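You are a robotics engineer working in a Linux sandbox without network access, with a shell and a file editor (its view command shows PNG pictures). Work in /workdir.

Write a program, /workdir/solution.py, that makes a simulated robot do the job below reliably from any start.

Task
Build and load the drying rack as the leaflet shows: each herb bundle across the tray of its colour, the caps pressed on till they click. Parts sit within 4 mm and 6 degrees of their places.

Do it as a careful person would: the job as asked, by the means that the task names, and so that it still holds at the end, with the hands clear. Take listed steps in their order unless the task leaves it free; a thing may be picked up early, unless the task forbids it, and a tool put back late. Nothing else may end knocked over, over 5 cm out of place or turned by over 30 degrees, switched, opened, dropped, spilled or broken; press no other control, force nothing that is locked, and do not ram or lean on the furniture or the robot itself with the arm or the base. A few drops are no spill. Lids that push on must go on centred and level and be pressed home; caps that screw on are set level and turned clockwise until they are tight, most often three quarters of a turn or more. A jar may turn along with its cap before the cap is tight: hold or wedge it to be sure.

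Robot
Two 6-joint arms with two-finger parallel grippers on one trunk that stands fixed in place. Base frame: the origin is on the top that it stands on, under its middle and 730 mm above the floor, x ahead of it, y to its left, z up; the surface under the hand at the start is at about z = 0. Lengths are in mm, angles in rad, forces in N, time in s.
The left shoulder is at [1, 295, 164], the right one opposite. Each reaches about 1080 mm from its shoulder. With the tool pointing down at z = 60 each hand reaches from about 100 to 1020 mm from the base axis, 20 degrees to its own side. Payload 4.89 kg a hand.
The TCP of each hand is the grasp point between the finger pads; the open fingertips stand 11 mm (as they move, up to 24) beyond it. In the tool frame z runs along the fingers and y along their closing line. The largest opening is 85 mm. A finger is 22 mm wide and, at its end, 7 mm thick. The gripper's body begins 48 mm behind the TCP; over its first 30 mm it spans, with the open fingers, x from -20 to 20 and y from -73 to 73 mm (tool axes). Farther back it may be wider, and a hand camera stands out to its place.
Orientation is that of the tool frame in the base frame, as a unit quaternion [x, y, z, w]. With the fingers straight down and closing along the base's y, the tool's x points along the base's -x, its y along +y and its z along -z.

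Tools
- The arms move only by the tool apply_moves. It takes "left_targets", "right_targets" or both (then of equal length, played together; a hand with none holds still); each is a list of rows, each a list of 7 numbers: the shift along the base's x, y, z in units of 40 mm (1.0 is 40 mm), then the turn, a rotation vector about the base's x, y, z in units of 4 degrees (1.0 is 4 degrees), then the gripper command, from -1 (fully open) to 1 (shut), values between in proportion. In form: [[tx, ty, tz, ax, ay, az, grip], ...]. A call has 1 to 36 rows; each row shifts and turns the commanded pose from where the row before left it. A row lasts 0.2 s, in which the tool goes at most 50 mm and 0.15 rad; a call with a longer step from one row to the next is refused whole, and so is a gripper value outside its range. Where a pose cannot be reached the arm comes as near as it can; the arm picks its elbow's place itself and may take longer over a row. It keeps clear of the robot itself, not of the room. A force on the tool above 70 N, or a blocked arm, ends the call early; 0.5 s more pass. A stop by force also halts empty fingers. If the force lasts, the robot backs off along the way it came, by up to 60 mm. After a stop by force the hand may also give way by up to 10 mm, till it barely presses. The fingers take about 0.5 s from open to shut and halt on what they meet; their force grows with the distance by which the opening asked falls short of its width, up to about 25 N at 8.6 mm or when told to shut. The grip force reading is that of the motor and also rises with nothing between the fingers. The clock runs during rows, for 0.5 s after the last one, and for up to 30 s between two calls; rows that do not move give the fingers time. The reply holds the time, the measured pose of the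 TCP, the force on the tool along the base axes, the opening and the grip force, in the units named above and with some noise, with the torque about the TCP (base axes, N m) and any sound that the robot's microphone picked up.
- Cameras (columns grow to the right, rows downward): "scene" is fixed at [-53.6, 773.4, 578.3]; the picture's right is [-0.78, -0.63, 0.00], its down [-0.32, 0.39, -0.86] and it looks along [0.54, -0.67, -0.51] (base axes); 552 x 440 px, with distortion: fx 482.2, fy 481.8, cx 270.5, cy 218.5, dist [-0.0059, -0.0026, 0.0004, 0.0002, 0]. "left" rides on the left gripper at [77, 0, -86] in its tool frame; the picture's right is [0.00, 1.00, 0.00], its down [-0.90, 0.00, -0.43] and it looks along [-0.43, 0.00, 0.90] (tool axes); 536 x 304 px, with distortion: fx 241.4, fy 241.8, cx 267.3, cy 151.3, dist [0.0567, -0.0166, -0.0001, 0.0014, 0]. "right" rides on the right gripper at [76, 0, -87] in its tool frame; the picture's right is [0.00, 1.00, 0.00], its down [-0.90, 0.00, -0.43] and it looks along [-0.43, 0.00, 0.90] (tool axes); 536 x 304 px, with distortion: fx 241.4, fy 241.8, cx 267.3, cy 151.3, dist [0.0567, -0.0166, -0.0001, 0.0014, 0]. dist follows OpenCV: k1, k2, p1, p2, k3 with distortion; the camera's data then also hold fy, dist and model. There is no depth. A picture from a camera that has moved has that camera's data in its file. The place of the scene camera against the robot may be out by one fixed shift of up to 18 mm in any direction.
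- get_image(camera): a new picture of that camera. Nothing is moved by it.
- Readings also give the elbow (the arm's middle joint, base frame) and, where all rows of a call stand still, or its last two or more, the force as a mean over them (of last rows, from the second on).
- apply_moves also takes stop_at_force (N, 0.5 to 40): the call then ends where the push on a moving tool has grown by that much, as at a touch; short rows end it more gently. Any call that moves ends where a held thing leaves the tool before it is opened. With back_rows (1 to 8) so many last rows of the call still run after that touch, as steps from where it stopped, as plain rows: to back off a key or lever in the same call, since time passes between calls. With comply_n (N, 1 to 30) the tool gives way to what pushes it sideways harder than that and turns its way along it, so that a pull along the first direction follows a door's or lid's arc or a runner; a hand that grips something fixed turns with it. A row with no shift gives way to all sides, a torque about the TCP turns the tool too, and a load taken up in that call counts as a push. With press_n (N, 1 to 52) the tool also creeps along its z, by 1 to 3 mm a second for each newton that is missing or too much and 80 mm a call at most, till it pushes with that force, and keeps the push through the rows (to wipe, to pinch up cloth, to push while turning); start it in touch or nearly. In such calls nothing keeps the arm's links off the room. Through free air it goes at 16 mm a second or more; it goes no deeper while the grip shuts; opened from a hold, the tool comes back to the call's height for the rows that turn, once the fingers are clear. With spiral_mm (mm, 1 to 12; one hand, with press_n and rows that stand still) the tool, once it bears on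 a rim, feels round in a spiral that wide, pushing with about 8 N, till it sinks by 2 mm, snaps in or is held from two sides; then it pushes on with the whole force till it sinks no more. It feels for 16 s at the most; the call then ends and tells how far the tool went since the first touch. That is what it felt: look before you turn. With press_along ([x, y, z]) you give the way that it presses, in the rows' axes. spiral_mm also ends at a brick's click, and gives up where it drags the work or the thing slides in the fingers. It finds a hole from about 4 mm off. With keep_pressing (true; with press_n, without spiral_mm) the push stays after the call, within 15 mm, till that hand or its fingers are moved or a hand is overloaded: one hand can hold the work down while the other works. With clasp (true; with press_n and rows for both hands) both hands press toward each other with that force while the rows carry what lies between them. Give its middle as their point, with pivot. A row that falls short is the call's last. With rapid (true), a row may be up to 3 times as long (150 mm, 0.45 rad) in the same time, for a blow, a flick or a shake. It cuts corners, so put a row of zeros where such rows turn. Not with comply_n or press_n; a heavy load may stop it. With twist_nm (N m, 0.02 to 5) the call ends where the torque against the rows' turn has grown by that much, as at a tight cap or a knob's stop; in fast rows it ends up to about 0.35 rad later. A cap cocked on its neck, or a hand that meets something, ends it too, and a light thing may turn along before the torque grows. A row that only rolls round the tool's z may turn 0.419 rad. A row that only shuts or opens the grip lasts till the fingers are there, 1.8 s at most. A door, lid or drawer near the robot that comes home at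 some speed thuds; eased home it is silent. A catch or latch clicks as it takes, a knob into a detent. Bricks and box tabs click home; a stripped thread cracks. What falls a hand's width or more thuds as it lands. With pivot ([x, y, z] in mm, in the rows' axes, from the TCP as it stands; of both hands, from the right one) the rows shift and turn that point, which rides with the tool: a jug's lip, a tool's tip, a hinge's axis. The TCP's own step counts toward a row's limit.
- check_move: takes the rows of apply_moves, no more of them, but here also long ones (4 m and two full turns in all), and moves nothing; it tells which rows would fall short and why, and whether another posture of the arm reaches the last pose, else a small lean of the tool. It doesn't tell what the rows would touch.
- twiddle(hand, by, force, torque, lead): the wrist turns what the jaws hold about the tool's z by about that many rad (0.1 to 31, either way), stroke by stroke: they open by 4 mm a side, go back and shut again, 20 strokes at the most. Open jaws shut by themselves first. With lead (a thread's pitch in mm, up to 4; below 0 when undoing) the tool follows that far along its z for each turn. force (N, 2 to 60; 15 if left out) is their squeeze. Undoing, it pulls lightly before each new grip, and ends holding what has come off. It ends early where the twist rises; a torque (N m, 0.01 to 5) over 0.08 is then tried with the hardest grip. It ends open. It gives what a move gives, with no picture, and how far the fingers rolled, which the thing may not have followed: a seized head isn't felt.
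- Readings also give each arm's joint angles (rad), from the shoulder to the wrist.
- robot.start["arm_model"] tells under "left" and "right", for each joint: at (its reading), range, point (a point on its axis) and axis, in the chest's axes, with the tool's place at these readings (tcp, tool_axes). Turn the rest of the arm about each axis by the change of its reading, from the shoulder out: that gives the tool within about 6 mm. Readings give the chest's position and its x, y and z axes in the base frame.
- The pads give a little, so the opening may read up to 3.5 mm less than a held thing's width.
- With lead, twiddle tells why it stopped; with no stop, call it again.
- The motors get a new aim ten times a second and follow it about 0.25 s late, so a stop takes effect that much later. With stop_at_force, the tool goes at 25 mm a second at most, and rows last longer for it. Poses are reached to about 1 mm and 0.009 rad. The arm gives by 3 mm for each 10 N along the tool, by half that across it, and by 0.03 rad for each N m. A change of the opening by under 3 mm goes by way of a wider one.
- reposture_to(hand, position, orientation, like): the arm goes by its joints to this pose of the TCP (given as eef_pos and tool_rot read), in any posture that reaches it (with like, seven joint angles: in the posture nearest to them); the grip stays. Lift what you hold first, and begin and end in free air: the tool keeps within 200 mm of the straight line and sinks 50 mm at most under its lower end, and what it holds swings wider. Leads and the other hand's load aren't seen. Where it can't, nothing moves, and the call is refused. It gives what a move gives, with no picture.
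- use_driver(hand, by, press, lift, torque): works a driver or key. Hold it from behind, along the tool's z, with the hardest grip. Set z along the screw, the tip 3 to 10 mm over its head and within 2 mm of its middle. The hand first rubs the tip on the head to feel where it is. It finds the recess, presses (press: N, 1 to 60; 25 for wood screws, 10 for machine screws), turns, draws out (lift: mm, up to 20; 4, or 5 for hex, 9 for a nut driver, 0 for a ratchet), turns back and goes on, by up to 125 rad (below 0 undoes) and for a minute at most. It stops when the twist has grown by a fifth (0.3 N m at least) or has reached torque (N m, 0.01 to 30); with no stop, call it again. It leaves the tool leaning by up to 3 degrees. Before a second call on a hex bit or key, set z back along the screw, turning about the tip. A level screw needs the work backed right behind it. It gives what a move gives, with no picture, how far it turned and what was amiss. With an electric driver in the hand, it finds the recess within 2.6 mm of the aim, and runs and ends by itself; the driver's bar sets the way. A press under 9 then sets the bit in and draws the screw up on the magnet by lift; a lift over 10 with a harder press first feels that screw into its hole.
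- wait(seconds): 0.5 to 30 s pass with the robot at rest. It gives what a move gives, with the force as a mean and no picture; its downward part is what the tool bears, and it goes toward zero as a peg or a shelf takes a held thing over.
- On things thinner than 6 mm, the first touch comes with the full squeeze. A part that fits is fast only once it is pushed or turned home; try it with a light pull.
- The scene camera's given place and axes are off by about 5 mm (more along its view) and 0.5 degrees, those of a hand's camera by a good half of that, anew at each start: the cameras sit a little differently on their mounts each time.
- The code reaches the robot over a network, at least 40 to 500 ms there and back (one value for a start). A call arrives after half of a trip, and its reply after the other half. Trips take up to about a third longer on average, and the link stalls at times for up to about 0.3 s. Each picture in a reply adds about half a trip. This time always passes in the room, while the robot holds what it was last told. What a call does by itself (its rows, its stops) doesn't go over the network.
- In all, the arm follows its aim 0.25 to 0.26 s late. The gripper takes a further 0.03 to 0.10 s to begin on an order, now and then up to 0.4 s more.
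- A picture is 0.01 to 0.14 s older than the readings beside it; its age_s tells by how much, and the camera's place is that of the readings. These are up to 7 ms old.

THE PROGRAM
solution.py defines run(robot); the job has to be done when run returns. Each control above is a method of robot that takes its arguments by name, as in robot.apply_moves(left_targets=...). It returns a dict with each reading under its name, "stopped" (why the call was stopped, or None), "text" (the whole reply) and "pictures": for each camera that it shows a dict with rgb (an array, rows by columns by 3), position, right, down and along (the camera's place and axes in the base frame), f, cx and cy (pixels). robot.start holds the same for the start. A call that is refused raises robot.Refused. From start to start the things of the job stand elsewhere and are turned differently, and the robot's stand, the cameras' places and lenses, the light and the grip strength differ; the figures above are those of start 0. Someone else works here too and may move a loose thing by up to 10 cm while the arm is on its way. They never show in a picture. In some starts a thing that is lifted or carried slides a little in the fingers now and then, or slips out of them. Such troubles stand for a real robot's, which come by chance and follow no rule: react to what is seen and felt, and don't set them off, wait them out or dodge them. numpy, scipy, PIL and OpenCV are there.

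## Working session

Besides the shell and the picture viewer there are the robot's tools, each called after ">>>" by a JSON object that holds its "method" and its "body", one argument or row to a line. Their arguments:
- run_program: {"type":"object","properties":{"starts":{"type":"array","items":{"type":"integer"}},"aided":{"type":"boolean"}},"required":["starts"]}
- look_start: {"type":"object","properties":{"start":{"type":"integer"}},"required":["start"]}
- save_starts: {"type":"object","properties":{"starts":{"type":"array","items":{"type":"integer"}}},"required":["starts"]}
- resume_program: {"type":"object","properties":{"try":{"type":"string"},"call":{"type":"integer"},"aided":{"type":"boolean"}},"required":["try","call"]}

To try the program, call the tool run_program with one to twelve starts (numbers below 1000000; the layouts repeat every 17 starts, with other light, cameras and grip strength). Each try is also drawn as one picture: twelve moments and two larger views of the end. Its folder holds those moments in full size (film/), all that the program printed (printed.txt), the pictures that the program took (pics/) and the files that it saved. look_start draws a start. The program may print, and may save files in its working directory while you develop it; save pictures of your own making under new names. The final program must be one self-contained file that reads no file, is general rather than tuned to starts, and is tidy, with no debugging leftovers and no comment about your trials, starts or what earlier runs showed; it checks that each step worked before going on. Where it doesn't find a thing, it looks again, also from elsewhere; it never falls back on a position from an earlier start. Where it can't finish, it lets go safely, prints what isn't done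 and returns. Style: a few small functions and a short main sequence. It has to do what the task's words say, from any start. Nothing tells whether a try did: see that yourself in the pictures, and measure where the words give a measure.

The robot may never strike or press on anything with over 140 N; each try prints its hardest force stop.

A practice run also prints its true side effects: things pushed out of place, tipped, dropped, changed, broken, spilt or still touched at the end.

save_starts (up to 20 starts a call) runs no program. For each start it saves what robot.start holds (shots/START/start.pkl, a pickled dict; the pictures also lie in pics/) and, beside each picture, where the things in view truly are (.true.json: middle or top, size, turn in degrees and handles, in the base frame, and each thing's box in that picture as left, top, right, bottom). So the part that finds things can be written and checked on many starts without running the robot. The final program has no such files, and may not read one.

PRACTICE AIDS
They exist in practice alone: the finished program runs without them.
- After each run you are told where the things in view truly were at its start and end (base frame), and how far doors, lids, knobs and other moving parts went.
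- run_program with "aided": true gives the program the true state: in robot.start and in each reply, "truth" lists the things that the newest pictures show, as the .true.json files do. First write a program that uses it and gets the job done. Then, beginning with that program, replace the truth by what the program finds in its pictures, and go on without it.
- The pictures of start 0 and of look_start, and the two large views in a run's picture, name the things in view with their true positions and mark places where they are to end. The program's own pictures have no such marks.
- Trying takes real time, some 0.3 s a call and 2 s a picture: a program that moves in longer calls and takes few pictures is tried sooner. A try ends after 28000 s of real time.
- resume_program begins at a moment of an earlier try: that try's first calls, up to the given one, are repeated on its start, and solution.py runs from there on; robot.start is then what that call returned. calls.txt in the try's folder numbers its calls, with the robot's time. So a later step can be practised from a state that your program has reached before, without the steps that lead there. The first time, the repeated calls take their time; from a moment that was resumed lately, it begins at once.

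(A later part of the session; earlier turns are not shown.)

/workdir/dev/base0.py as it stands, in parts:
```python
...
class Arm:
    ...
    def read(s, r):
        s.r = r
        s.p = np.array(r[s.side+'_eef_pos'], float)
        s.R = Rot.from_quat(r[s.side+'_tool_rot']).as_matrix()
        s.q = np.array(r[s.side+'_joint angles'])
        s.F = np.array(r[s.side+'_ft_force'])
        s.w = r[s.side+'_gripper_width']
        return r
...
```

View /tmp/a.png

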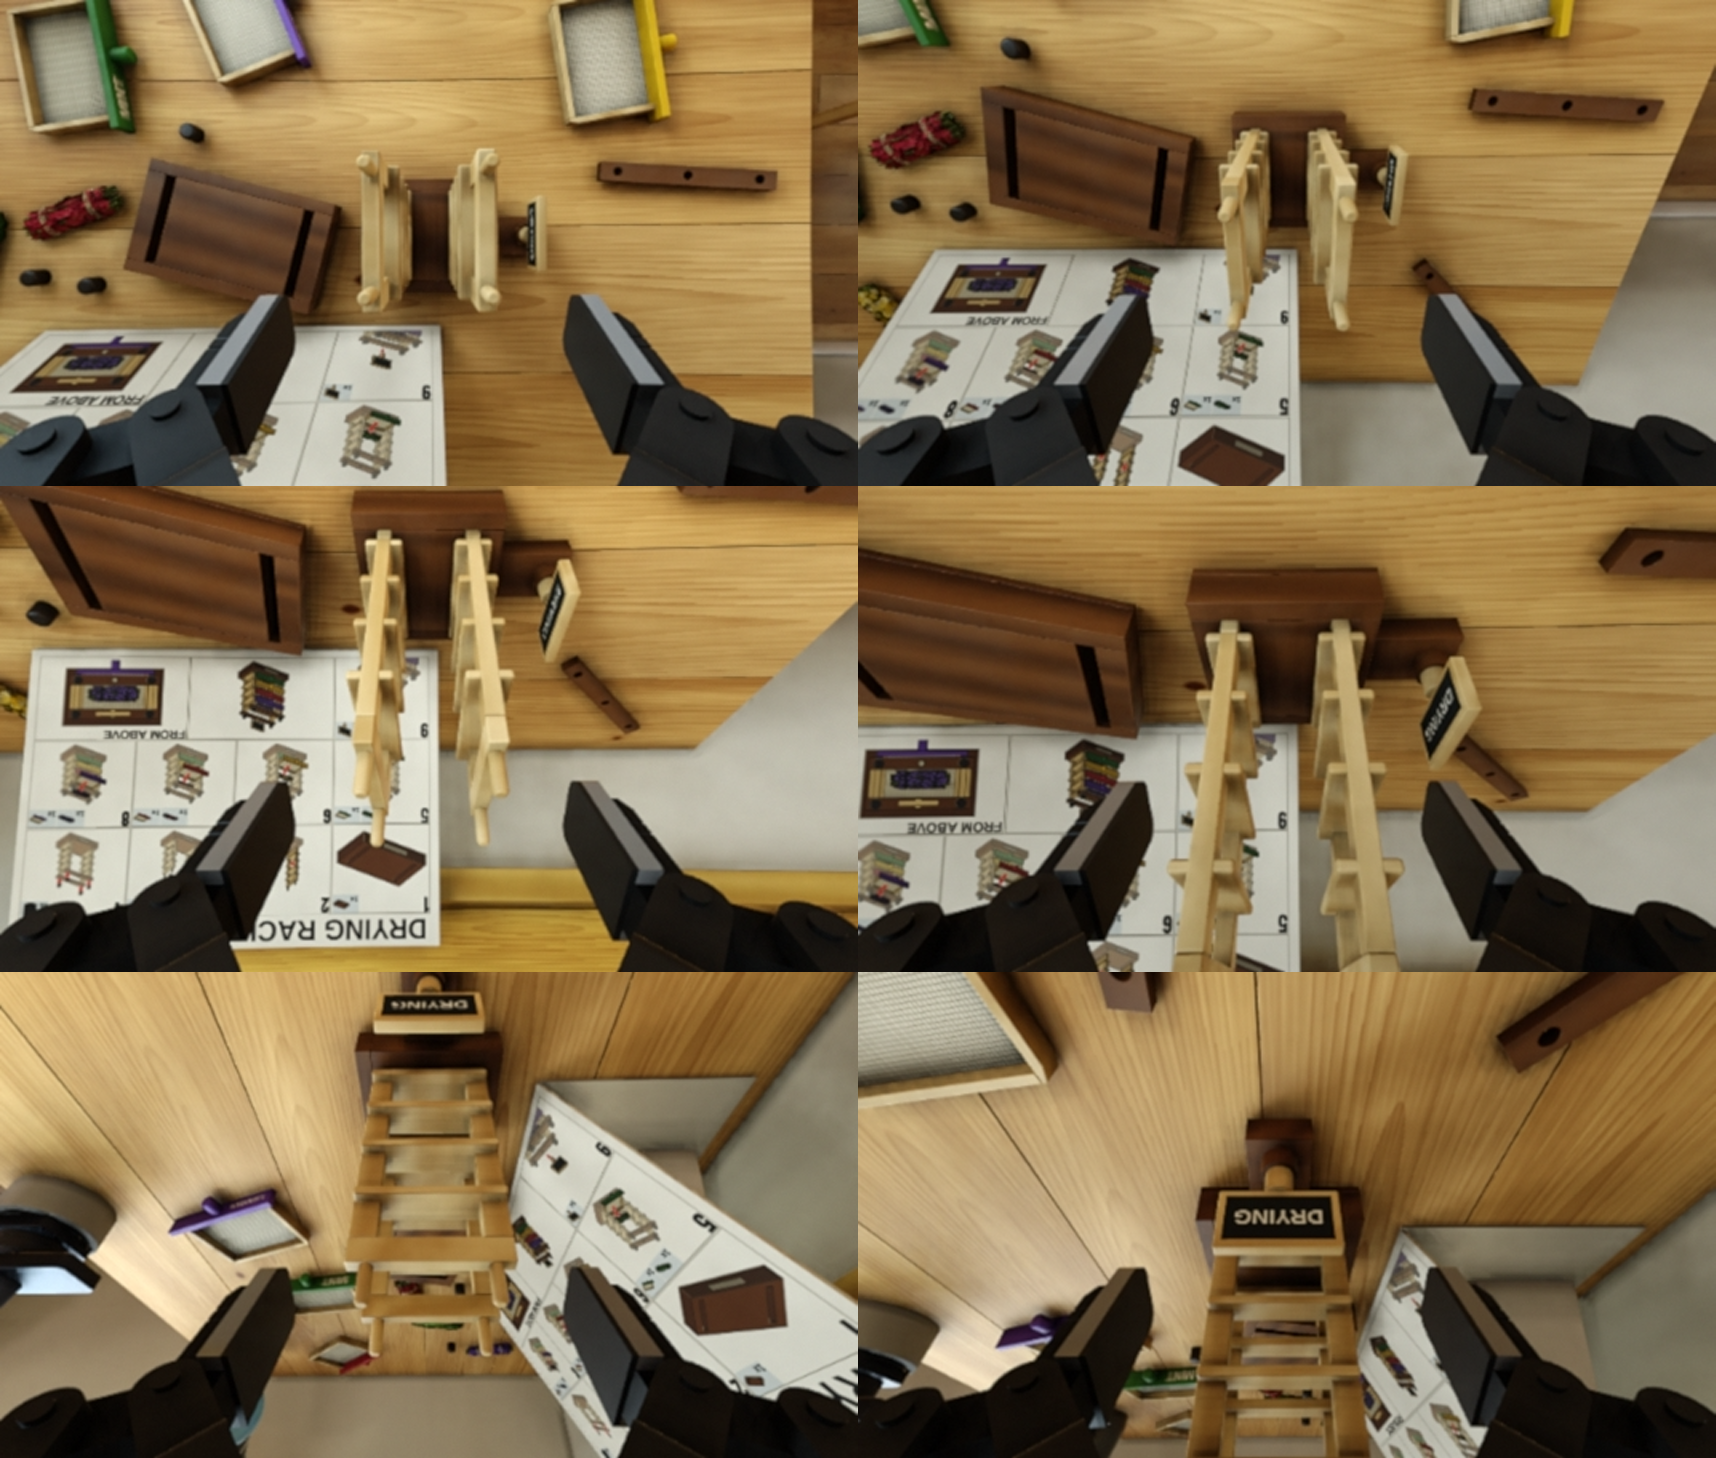

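View /tmp/b.png

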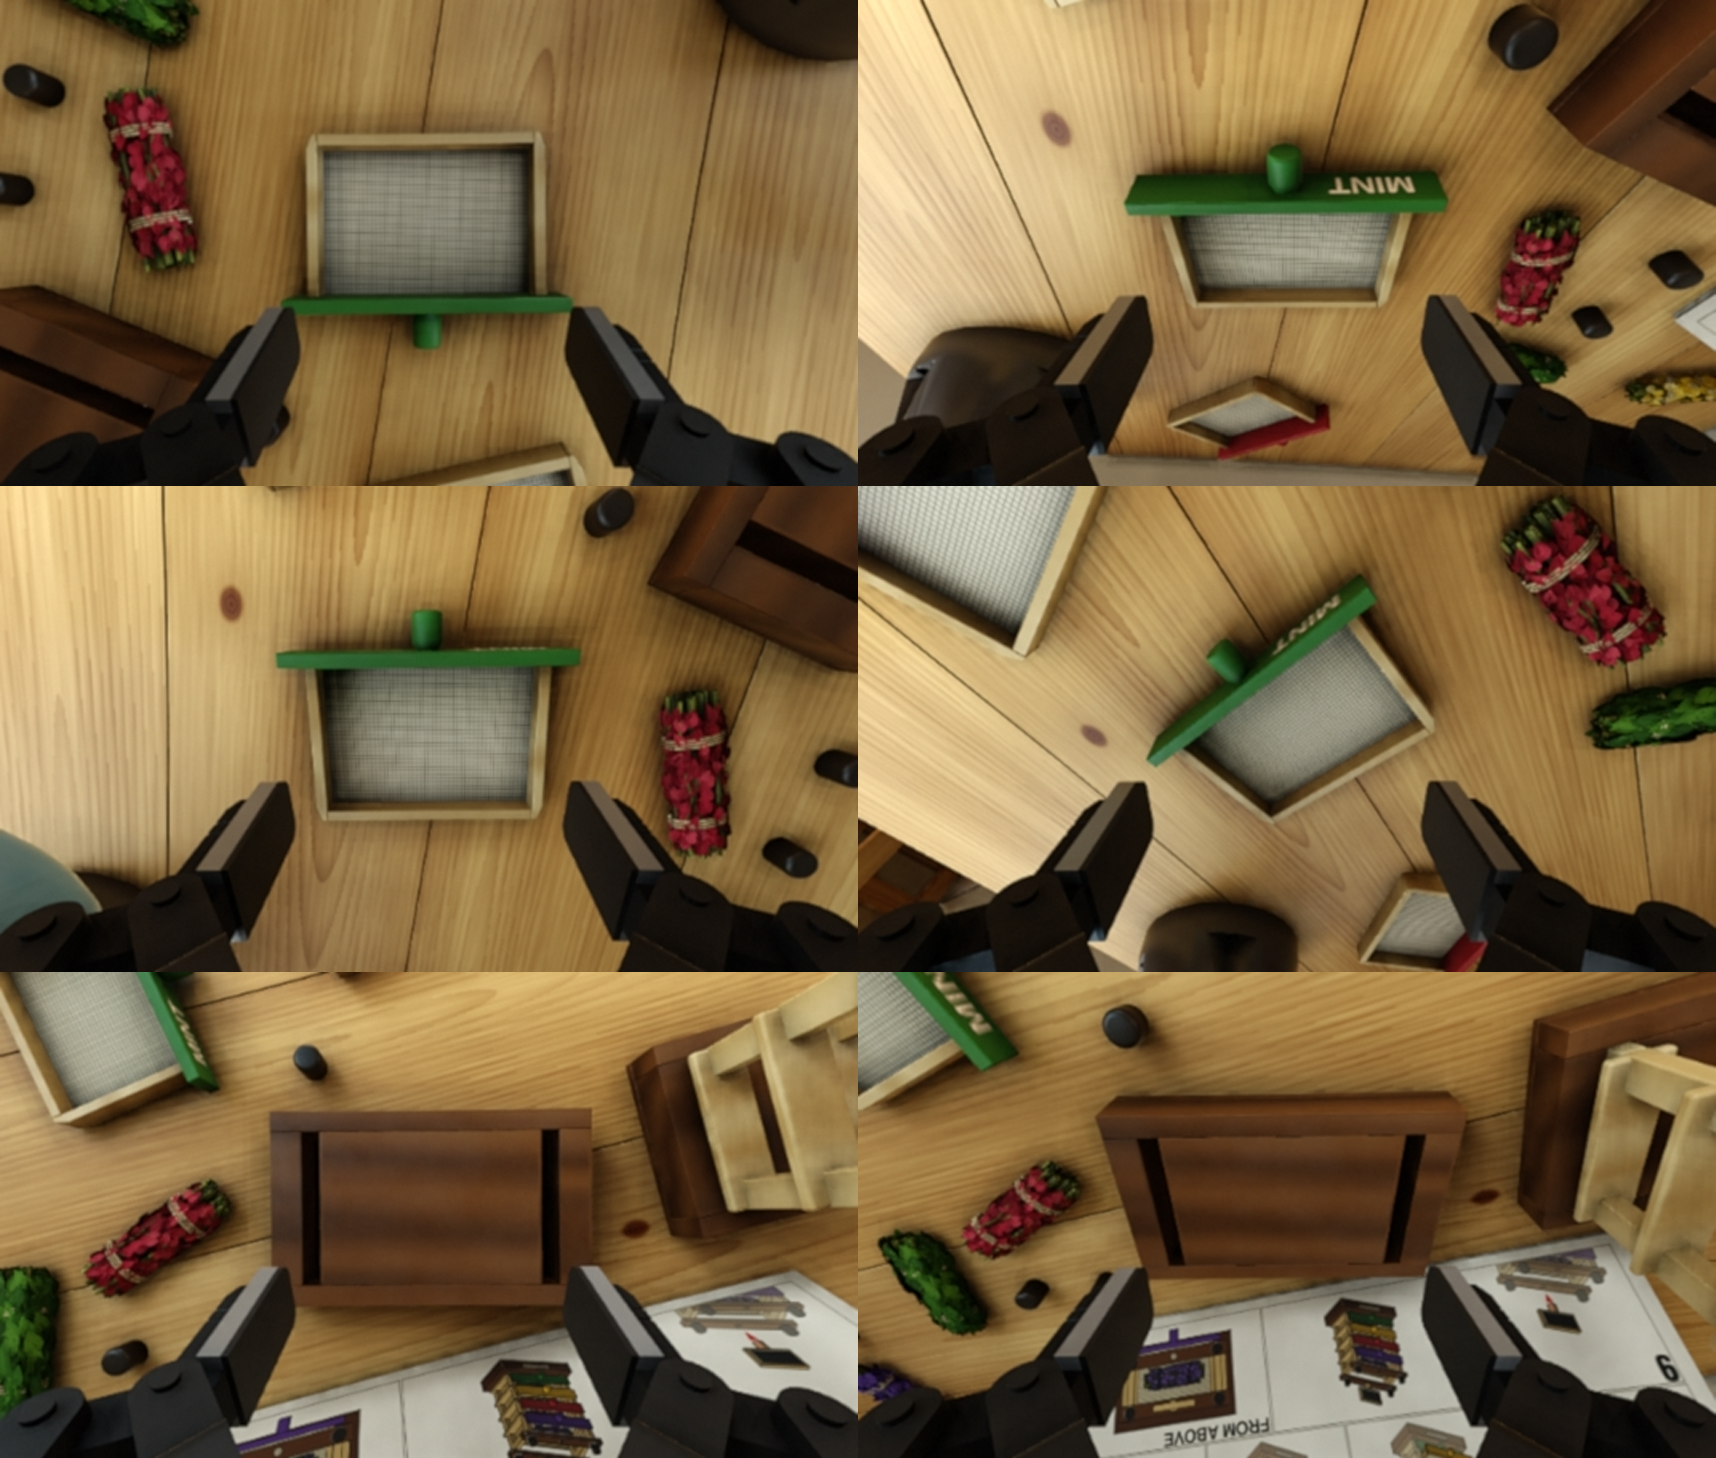

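View /tmp/c.png

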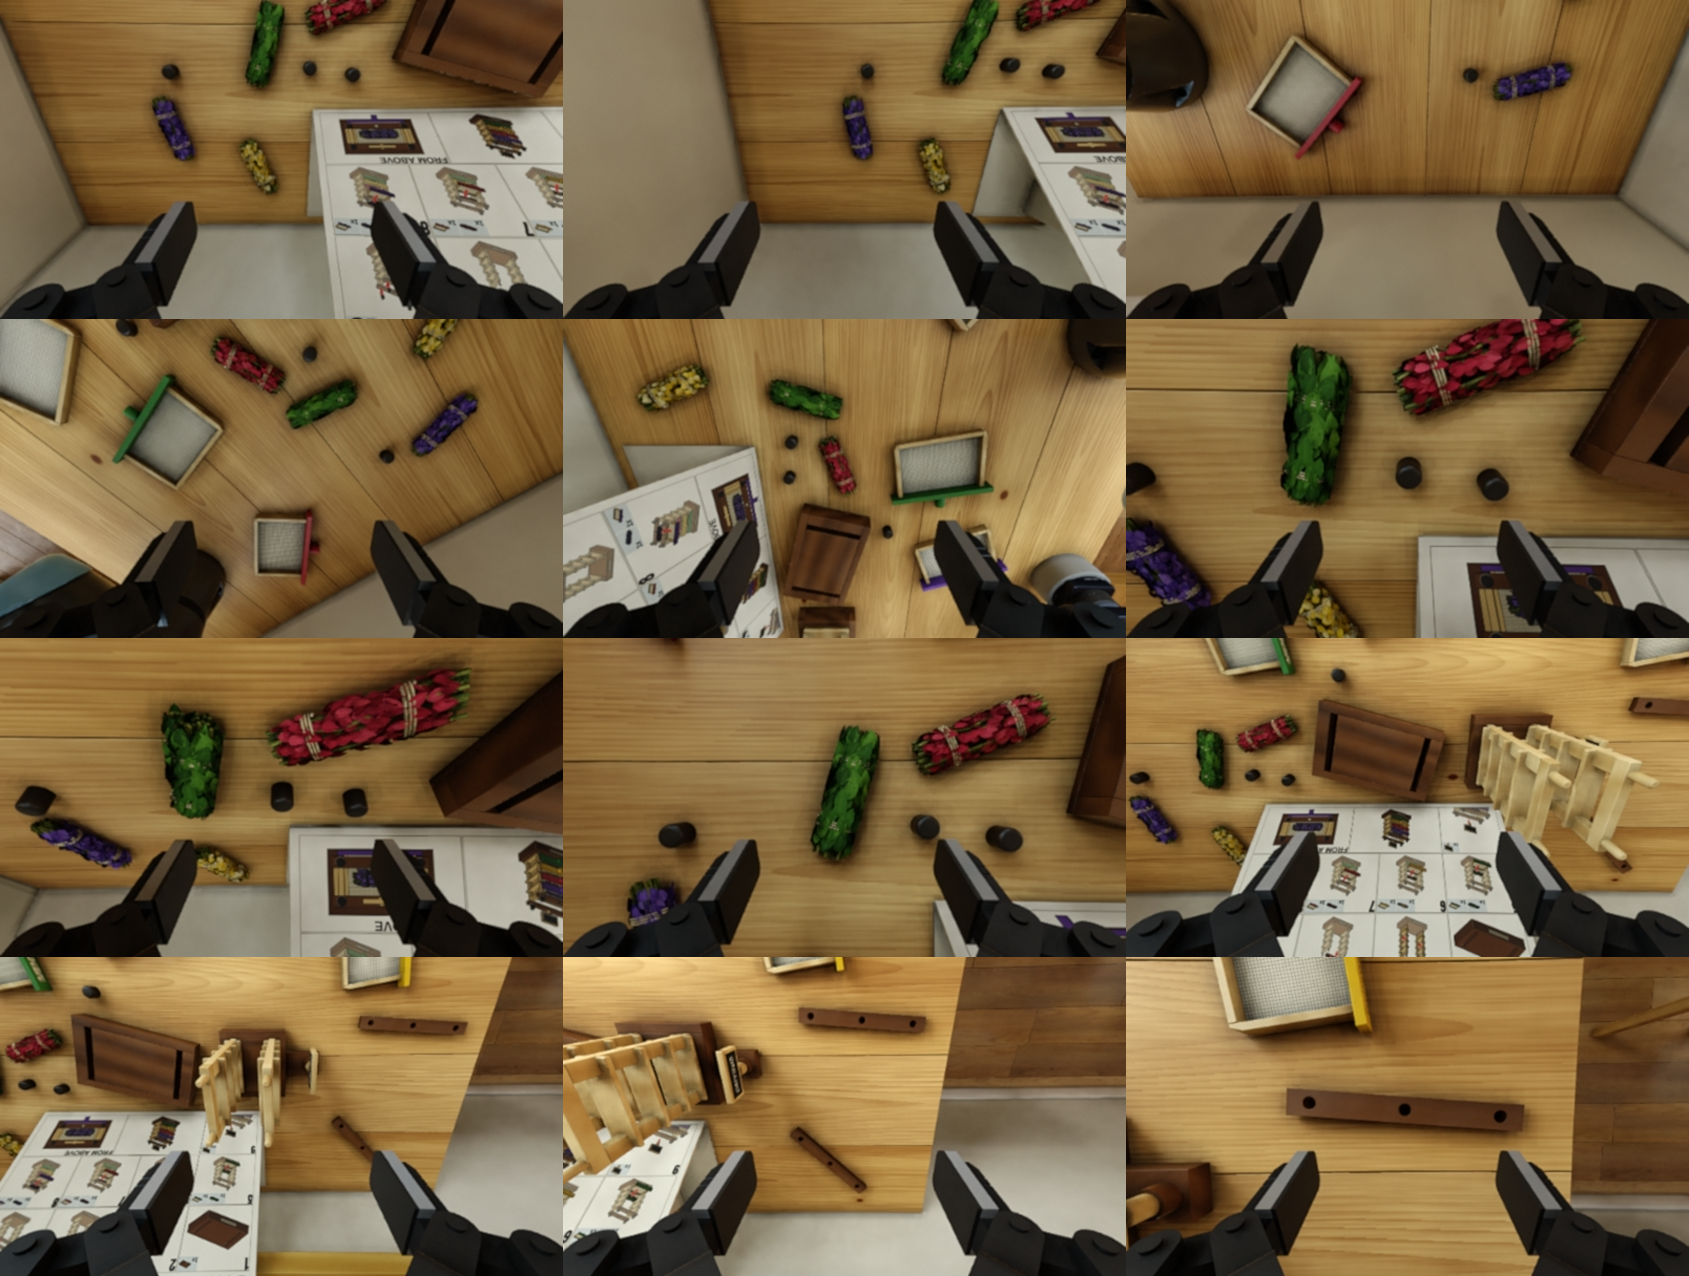

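```bash
cd /workdir; cat > dev/meas.py <<'EOF'
import numpy as np, cv2, pickle, glob, os
from scipy.spatial.transform import Rotation as Rot
from scipy.optimize import least_squares
class Pic:
    def __init__(s,d,cal=np.zeros(7)):
        s.d=d; s.rgb=d['rgb']; s.R0=np.array([d['right'],d['down'],d['along']]).T; s.p0=np.array(d['position'])
        s.set(cal)
    def set(s,cal):
        d=s.d; k=1+cal[6]/100
        s.K=np.array([[d['f']*k,0,d['cx']],[0,d['fy']*k,d['cy']],[0,0,1]]); s.dist=np.array(d['dist'],float)
        s.p=s.p0+s.R0@cal[:3]; s.R=s.R0@Rot.from_rotvec(np.radians(cal[3:6])).as_matrix()
    def proj(s,P):
        c=(np.asarray(P,float)-s.p)@s.R; x=c[...,:2]/c[...,2:]; r=(x*x).sum(-1,keepdims=True); k1,k2,p1,p2,_=s.dist
        xy=x[...,:1]*x[...,1:]
        x=x*(1+k1*r+k2*r*r)+np.concatenate([2*p1*xy+p2*(r+2*x[...,:1]**2),2*p2*xy+p1*(r+2*x[...,1:]**2)],-1)
        return x*[s.K[0,0],s.K[1,1]]+s.K[:2,2]
    def ray(s,uv):
        x=cv2.undistortPoints(np.asarray(uv,float).reshape(-1,1,2),s.K,s.dist).reshape(-1,2)
        v=np.c_[x,np.ones(len(x))]@s.R.T
        return v/np.linalg.norm(v,axis=1,keepdims=True)
    def plane(s,o,u,v,ur,vr,res):
        a,b=np.meshgrid(np.arange(*ur,res),np.arange(*vr,res))
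        m=s.proj(np.array(o)+a[...,None]*np.array(u)+b[...,None]*np.array(v)).astype(np.float32)
        return cv2.remap(s.rgb,m[...,0],m[...,1],cv2.INTER_CUBIC)
def load(run,pre): return {os.path.basename(f)[:-4]:Pic(pickle.load(open(f,'rb'))[0]) for f in sorted(glob.glob(f'{run}/{pre}*.pkl'))}
def calib(pics):
    sift=cv2.SIFT_create(contrastThreshold=0.015); F=[]
    mask=np.full((304,536),255,np.uint8); mask[175:,:200]=0; mask[175:,340:]=0
    for p in pics:
        k,d=sift.detectAndCompute(cv2.cvtColor(p.rgb,cv2.COLOR_RGB2GRAY),mask); F.append((np.array([q.pt for q in k])-.25,d))
    M=[]
    def err(a,b,ua,ub):
        ra,rb=a.ray(ua),b.ray(ub); n=np.cross(ra,rb); nn=np.linalg.norm(n,axis=1); 
        t=np.einsum('ij,ij->i',np.cross(b.p-a.p,rb),n)/nn**2
        return (n@(b.p-a.p))/nn/np.abs(t)*241,t
    for i in range(len(pics)):
        for j in range(i):
            m=[a for a,b in cv2.BFMatcher().knnMatch(F[i][1],F[j][1],2) if a.distance<.75*b.distance]
            if len(m)<3 or np.linalg.norm(pics[i].p-pics[j].p)<50: continue
            ua,ub=F[i][0][[a.queryIdx for a in m]],F[j][0][[a.trainIdx for a in m]]
            e,t=err(pics[i],pics[j],ua,ub); ok=(abs(e)<8)&(t>100)&(t<800)
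            if ok.sum()>2: M.append((i,j,ua[ok],ub[ok]))
    def res(c):
        for p in pics: p.set(c)
        return np.concatenate([err(pics[i],pics[j],a,b)[0] for i,j,a,b in M])
    r=least_squares(res,np.zeros(7),loss='cauchy',f_scale=1.);r=least_squares(res,r.x,loss='cauchy',f_scale=.3)
    e=res(r.x); print(len(e),np.median(abs(e)),r.x.round(2), (np.sqrt(np.diag(np.linalg.inv(r.jac.T@r.jac)))*.3).round(2)); return r.x
def grid(im,ur,vr,res,step=10):
    im=np.ascontiguousarray(im[...,::-1])
    for a in range(int(np.ceil(ur[0]/step))*step,int(ur[1]),step):
        x=int(round((a-ur[0])/res)); im[::6,min(x,im.shape[1]-1)]=(255,255,0); cv2.putText(im,str(a),(x-10,10),0,.35,(255,255,255),1)
    for a in range(int(np.ceil(vr[0]/step))*step,int(vr[1]),step):
        y=int(round((a-vr[0])/res)); im[min(y,im.shape[0]-1),::6]=(255,255,0); cv2.putText(im,str(a),(0,y+3),0,.35,(255,255,255),1)
    return im
EOF
cd dev; python3 - <<'EOF'
from meas import *
C={}
for h in 'lr':
    P=load('../runs/004_start0',h); C[h]=calib(list(P.values()))
pickle.dump(C,open('/tmp/cal0.pkl','wb'))
EOF
```

```text
2791 0.27630025340907255 [ 0.66  4.46 -0.89  0.19 -0.16  0.15  0.15] [0.08 0.08 0.16 0.01 0.01 0.01 0.05]
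637 0.39025254103279844 [-0.99 -0.84 -1.26 -0.05  0.01  0.16 -0.16] [0.13 0.14 0.26 0.03 0.02 0.02 0.15]
```

```bash
cd /workdir/dev; cat > /tmp/v1.py <<'EOF'
import sys; sys.path.insert(0,'/workdir/dev')
from meas import *
C=pickle.load(open('/tmp/cal0.pkl','rb'))
P={**load('/workdir/runs/004_start0','l'),**load('/workdir/runs/004_start0','r')}
for k,p in P.items(): p.set(C[k[0]])
def fr(yaw): a=np.radians(yaw); return np.array([np.cos(a),np.sin(a),0]),np.array([-np.sin(a),np.cos(a),0])
Z=np.array([0,0,1.])
def V(n,o,u,v,ur,vr,res=.22,gain=1): return grid(np.clip(P[n].plane(o,u,v,ur,vr,res)*float(gain),0,255).astype(np.uint8),ur,vr,res)
def save(ims,cols,out='/tmp/a.png'):
    h=max(i.shape[0] for i in ims); w=max(i.shape[1] for i in ims)
    ims=[np.pad(i,((0,h-i.shape[0]),(0,w-i.shape[1]),(0,0))) for i in ims]
    while len(ims)%cols: ims.append(ims[0]*0)
    cv2.imwrite(out,np.vstack([np.hstack(ims[i:i+cols]) for i in range(0,len(ims),cols)]))
EOF
python3 - <<'EOF'
exec(open('/tmp/v1.py').read())
u,v=fr(-171); c=np.array([256,-213,0.])
a=[V('r_tray0',c+20*Z,u,v,(-90,90),(-70,70)),V('l_tray2',c+20*Z,u,v,(-90,90),(-70,70)),V('l_tray1',c+20*Z,u,v,(-90,90),(-70,70)),V('l_tray1',c-38*v,u,-Z,(-90,90),(-50,30))]
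save(a,2)
u,v=fr(75); c=np.array([437,-48,0.])
a=[V('l_foot0',c+32*Z,u,v,(-105,105),(-70,70),.25,1.7),V('l_foot1',c+32*Z,u,v,(-105,105),(-70,70),.25,1.7)]
u,v=fr(-94); c=np.array([377,424,0.])
a+=[V('l_rail0',c+12*Z,u,v,(-105,105),(-30,30),.25,1.3)]
save(a,2,'/tmp/b.png')
EOF
```

```text
(no output)
```

View /tmp/a.png

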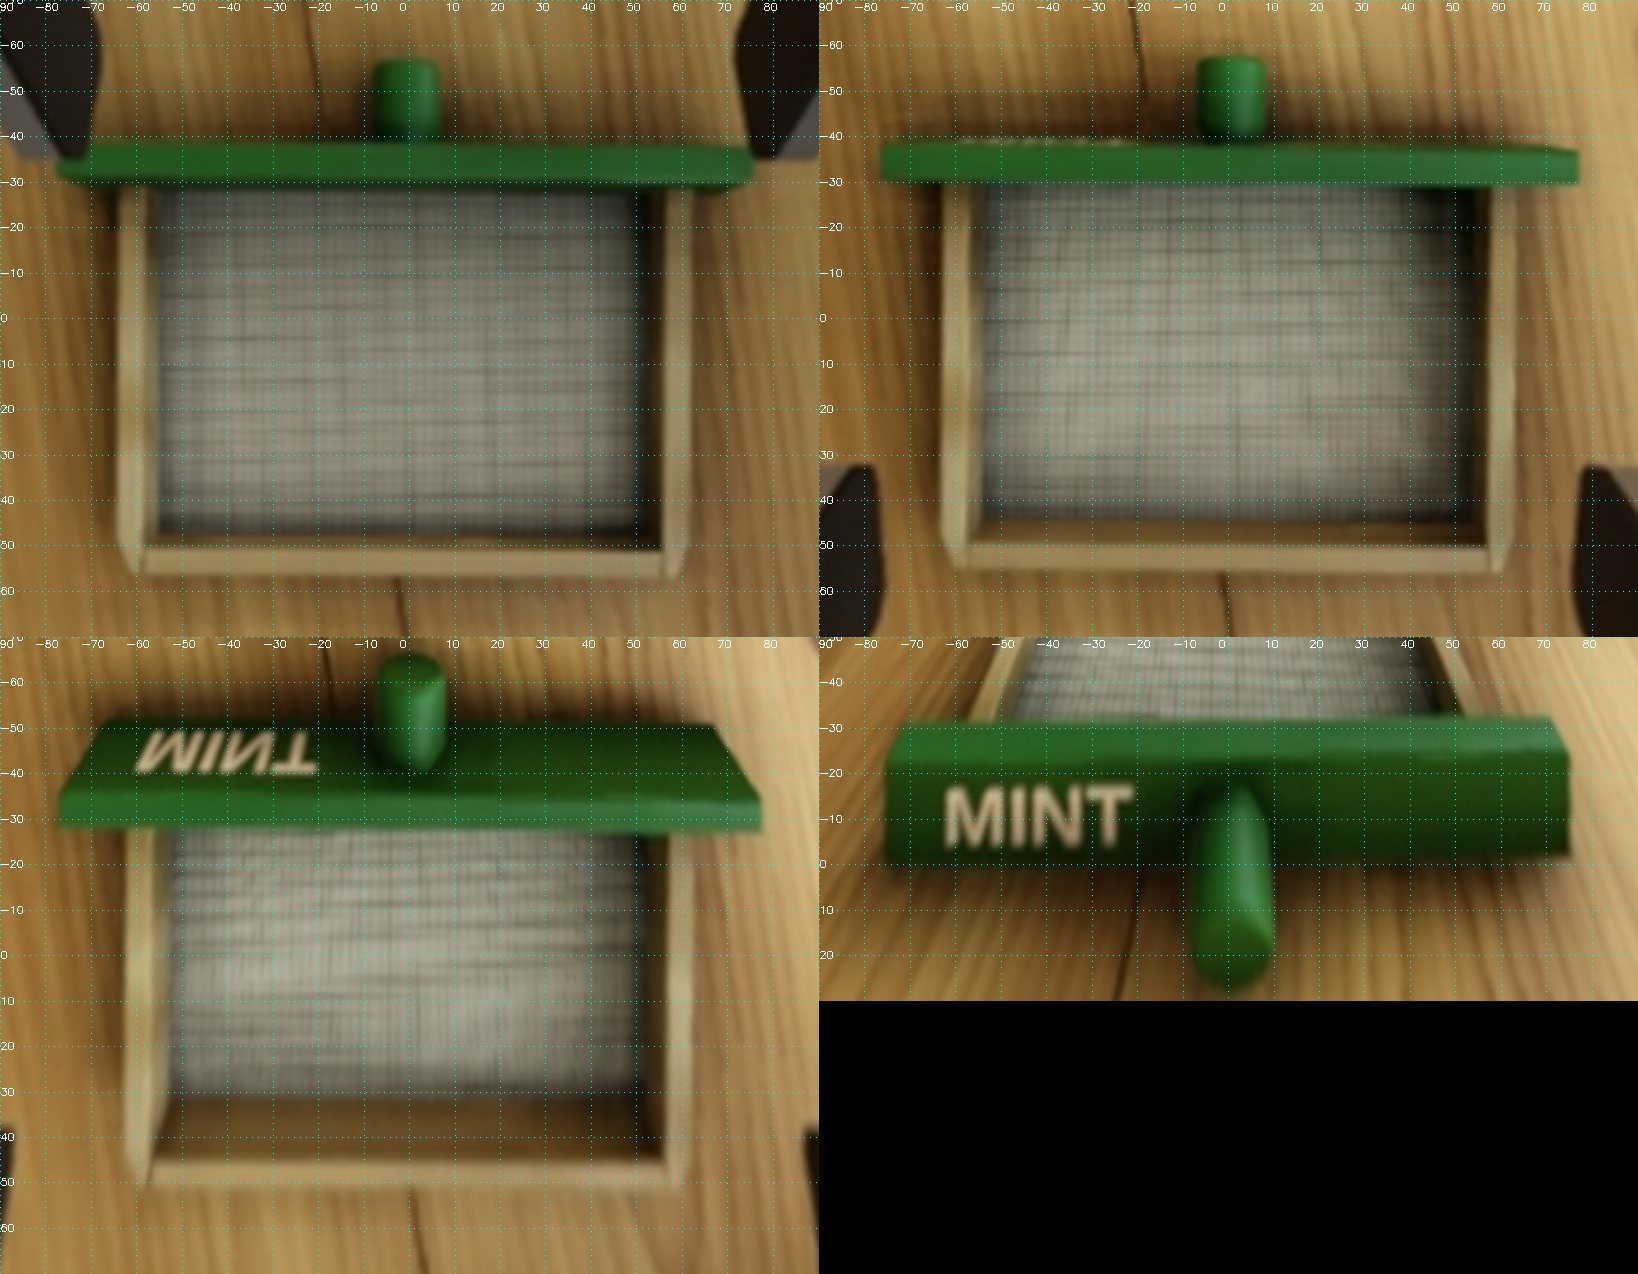

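View /tmp/b.png

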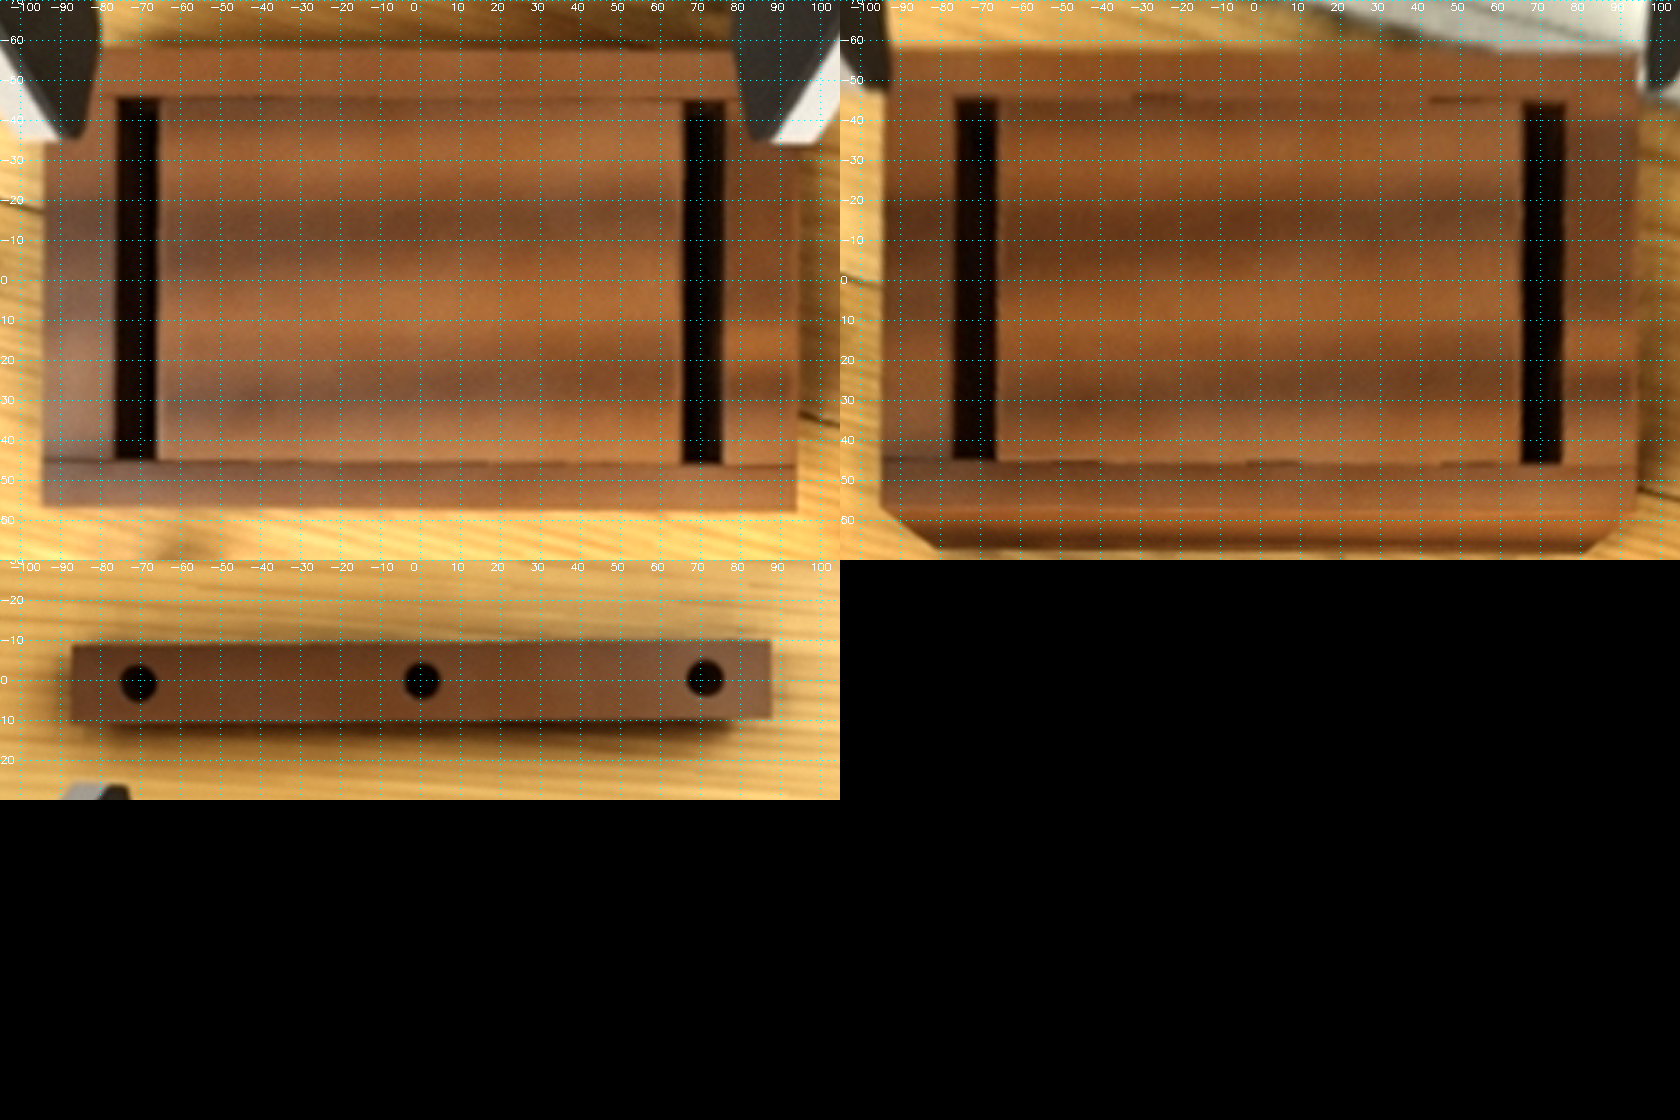

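```bash
cd /workdir/dev; python3 - <<'EOF'
exec(open('/tmp/v1.py').read())
X,Y=np.eye(3)[:2]
a=[V('l_lad4',[438,192,0],X,-Z,(-70,70),(-245,0),.25),V('l_lad2',[393,155,0],Y,-Z,(-70,70),(-245,0),.25),V('l_lad3',[393,155,0],Y,-Z,(-70,70),(-245,0),.25)]
save(a,3)
a=[V('l_lad0',[438,155,235],X,Y,(-70,70),(-60,60),.25),V('l_lad3',[438,155,32],X,Y,(-70,70),(-70,130),.25,1.5),V('l_sign0',[438,257,0],X,-Z,(-70,70),(-100,0),.25),V('l_lad3',[438,253,0],Y,-Z,(-70,70),(-100,0),.25),V('l_sign0',[438,253,0],X,-Z,(-70,70),(-100,0),.25),V('l_sign0',[438,155,32],X,Y,(-70,70),(-0,130),.25,1.5)]
save(a,3,'/tmp/b.png')
EOF
```

```text
(no output)
```

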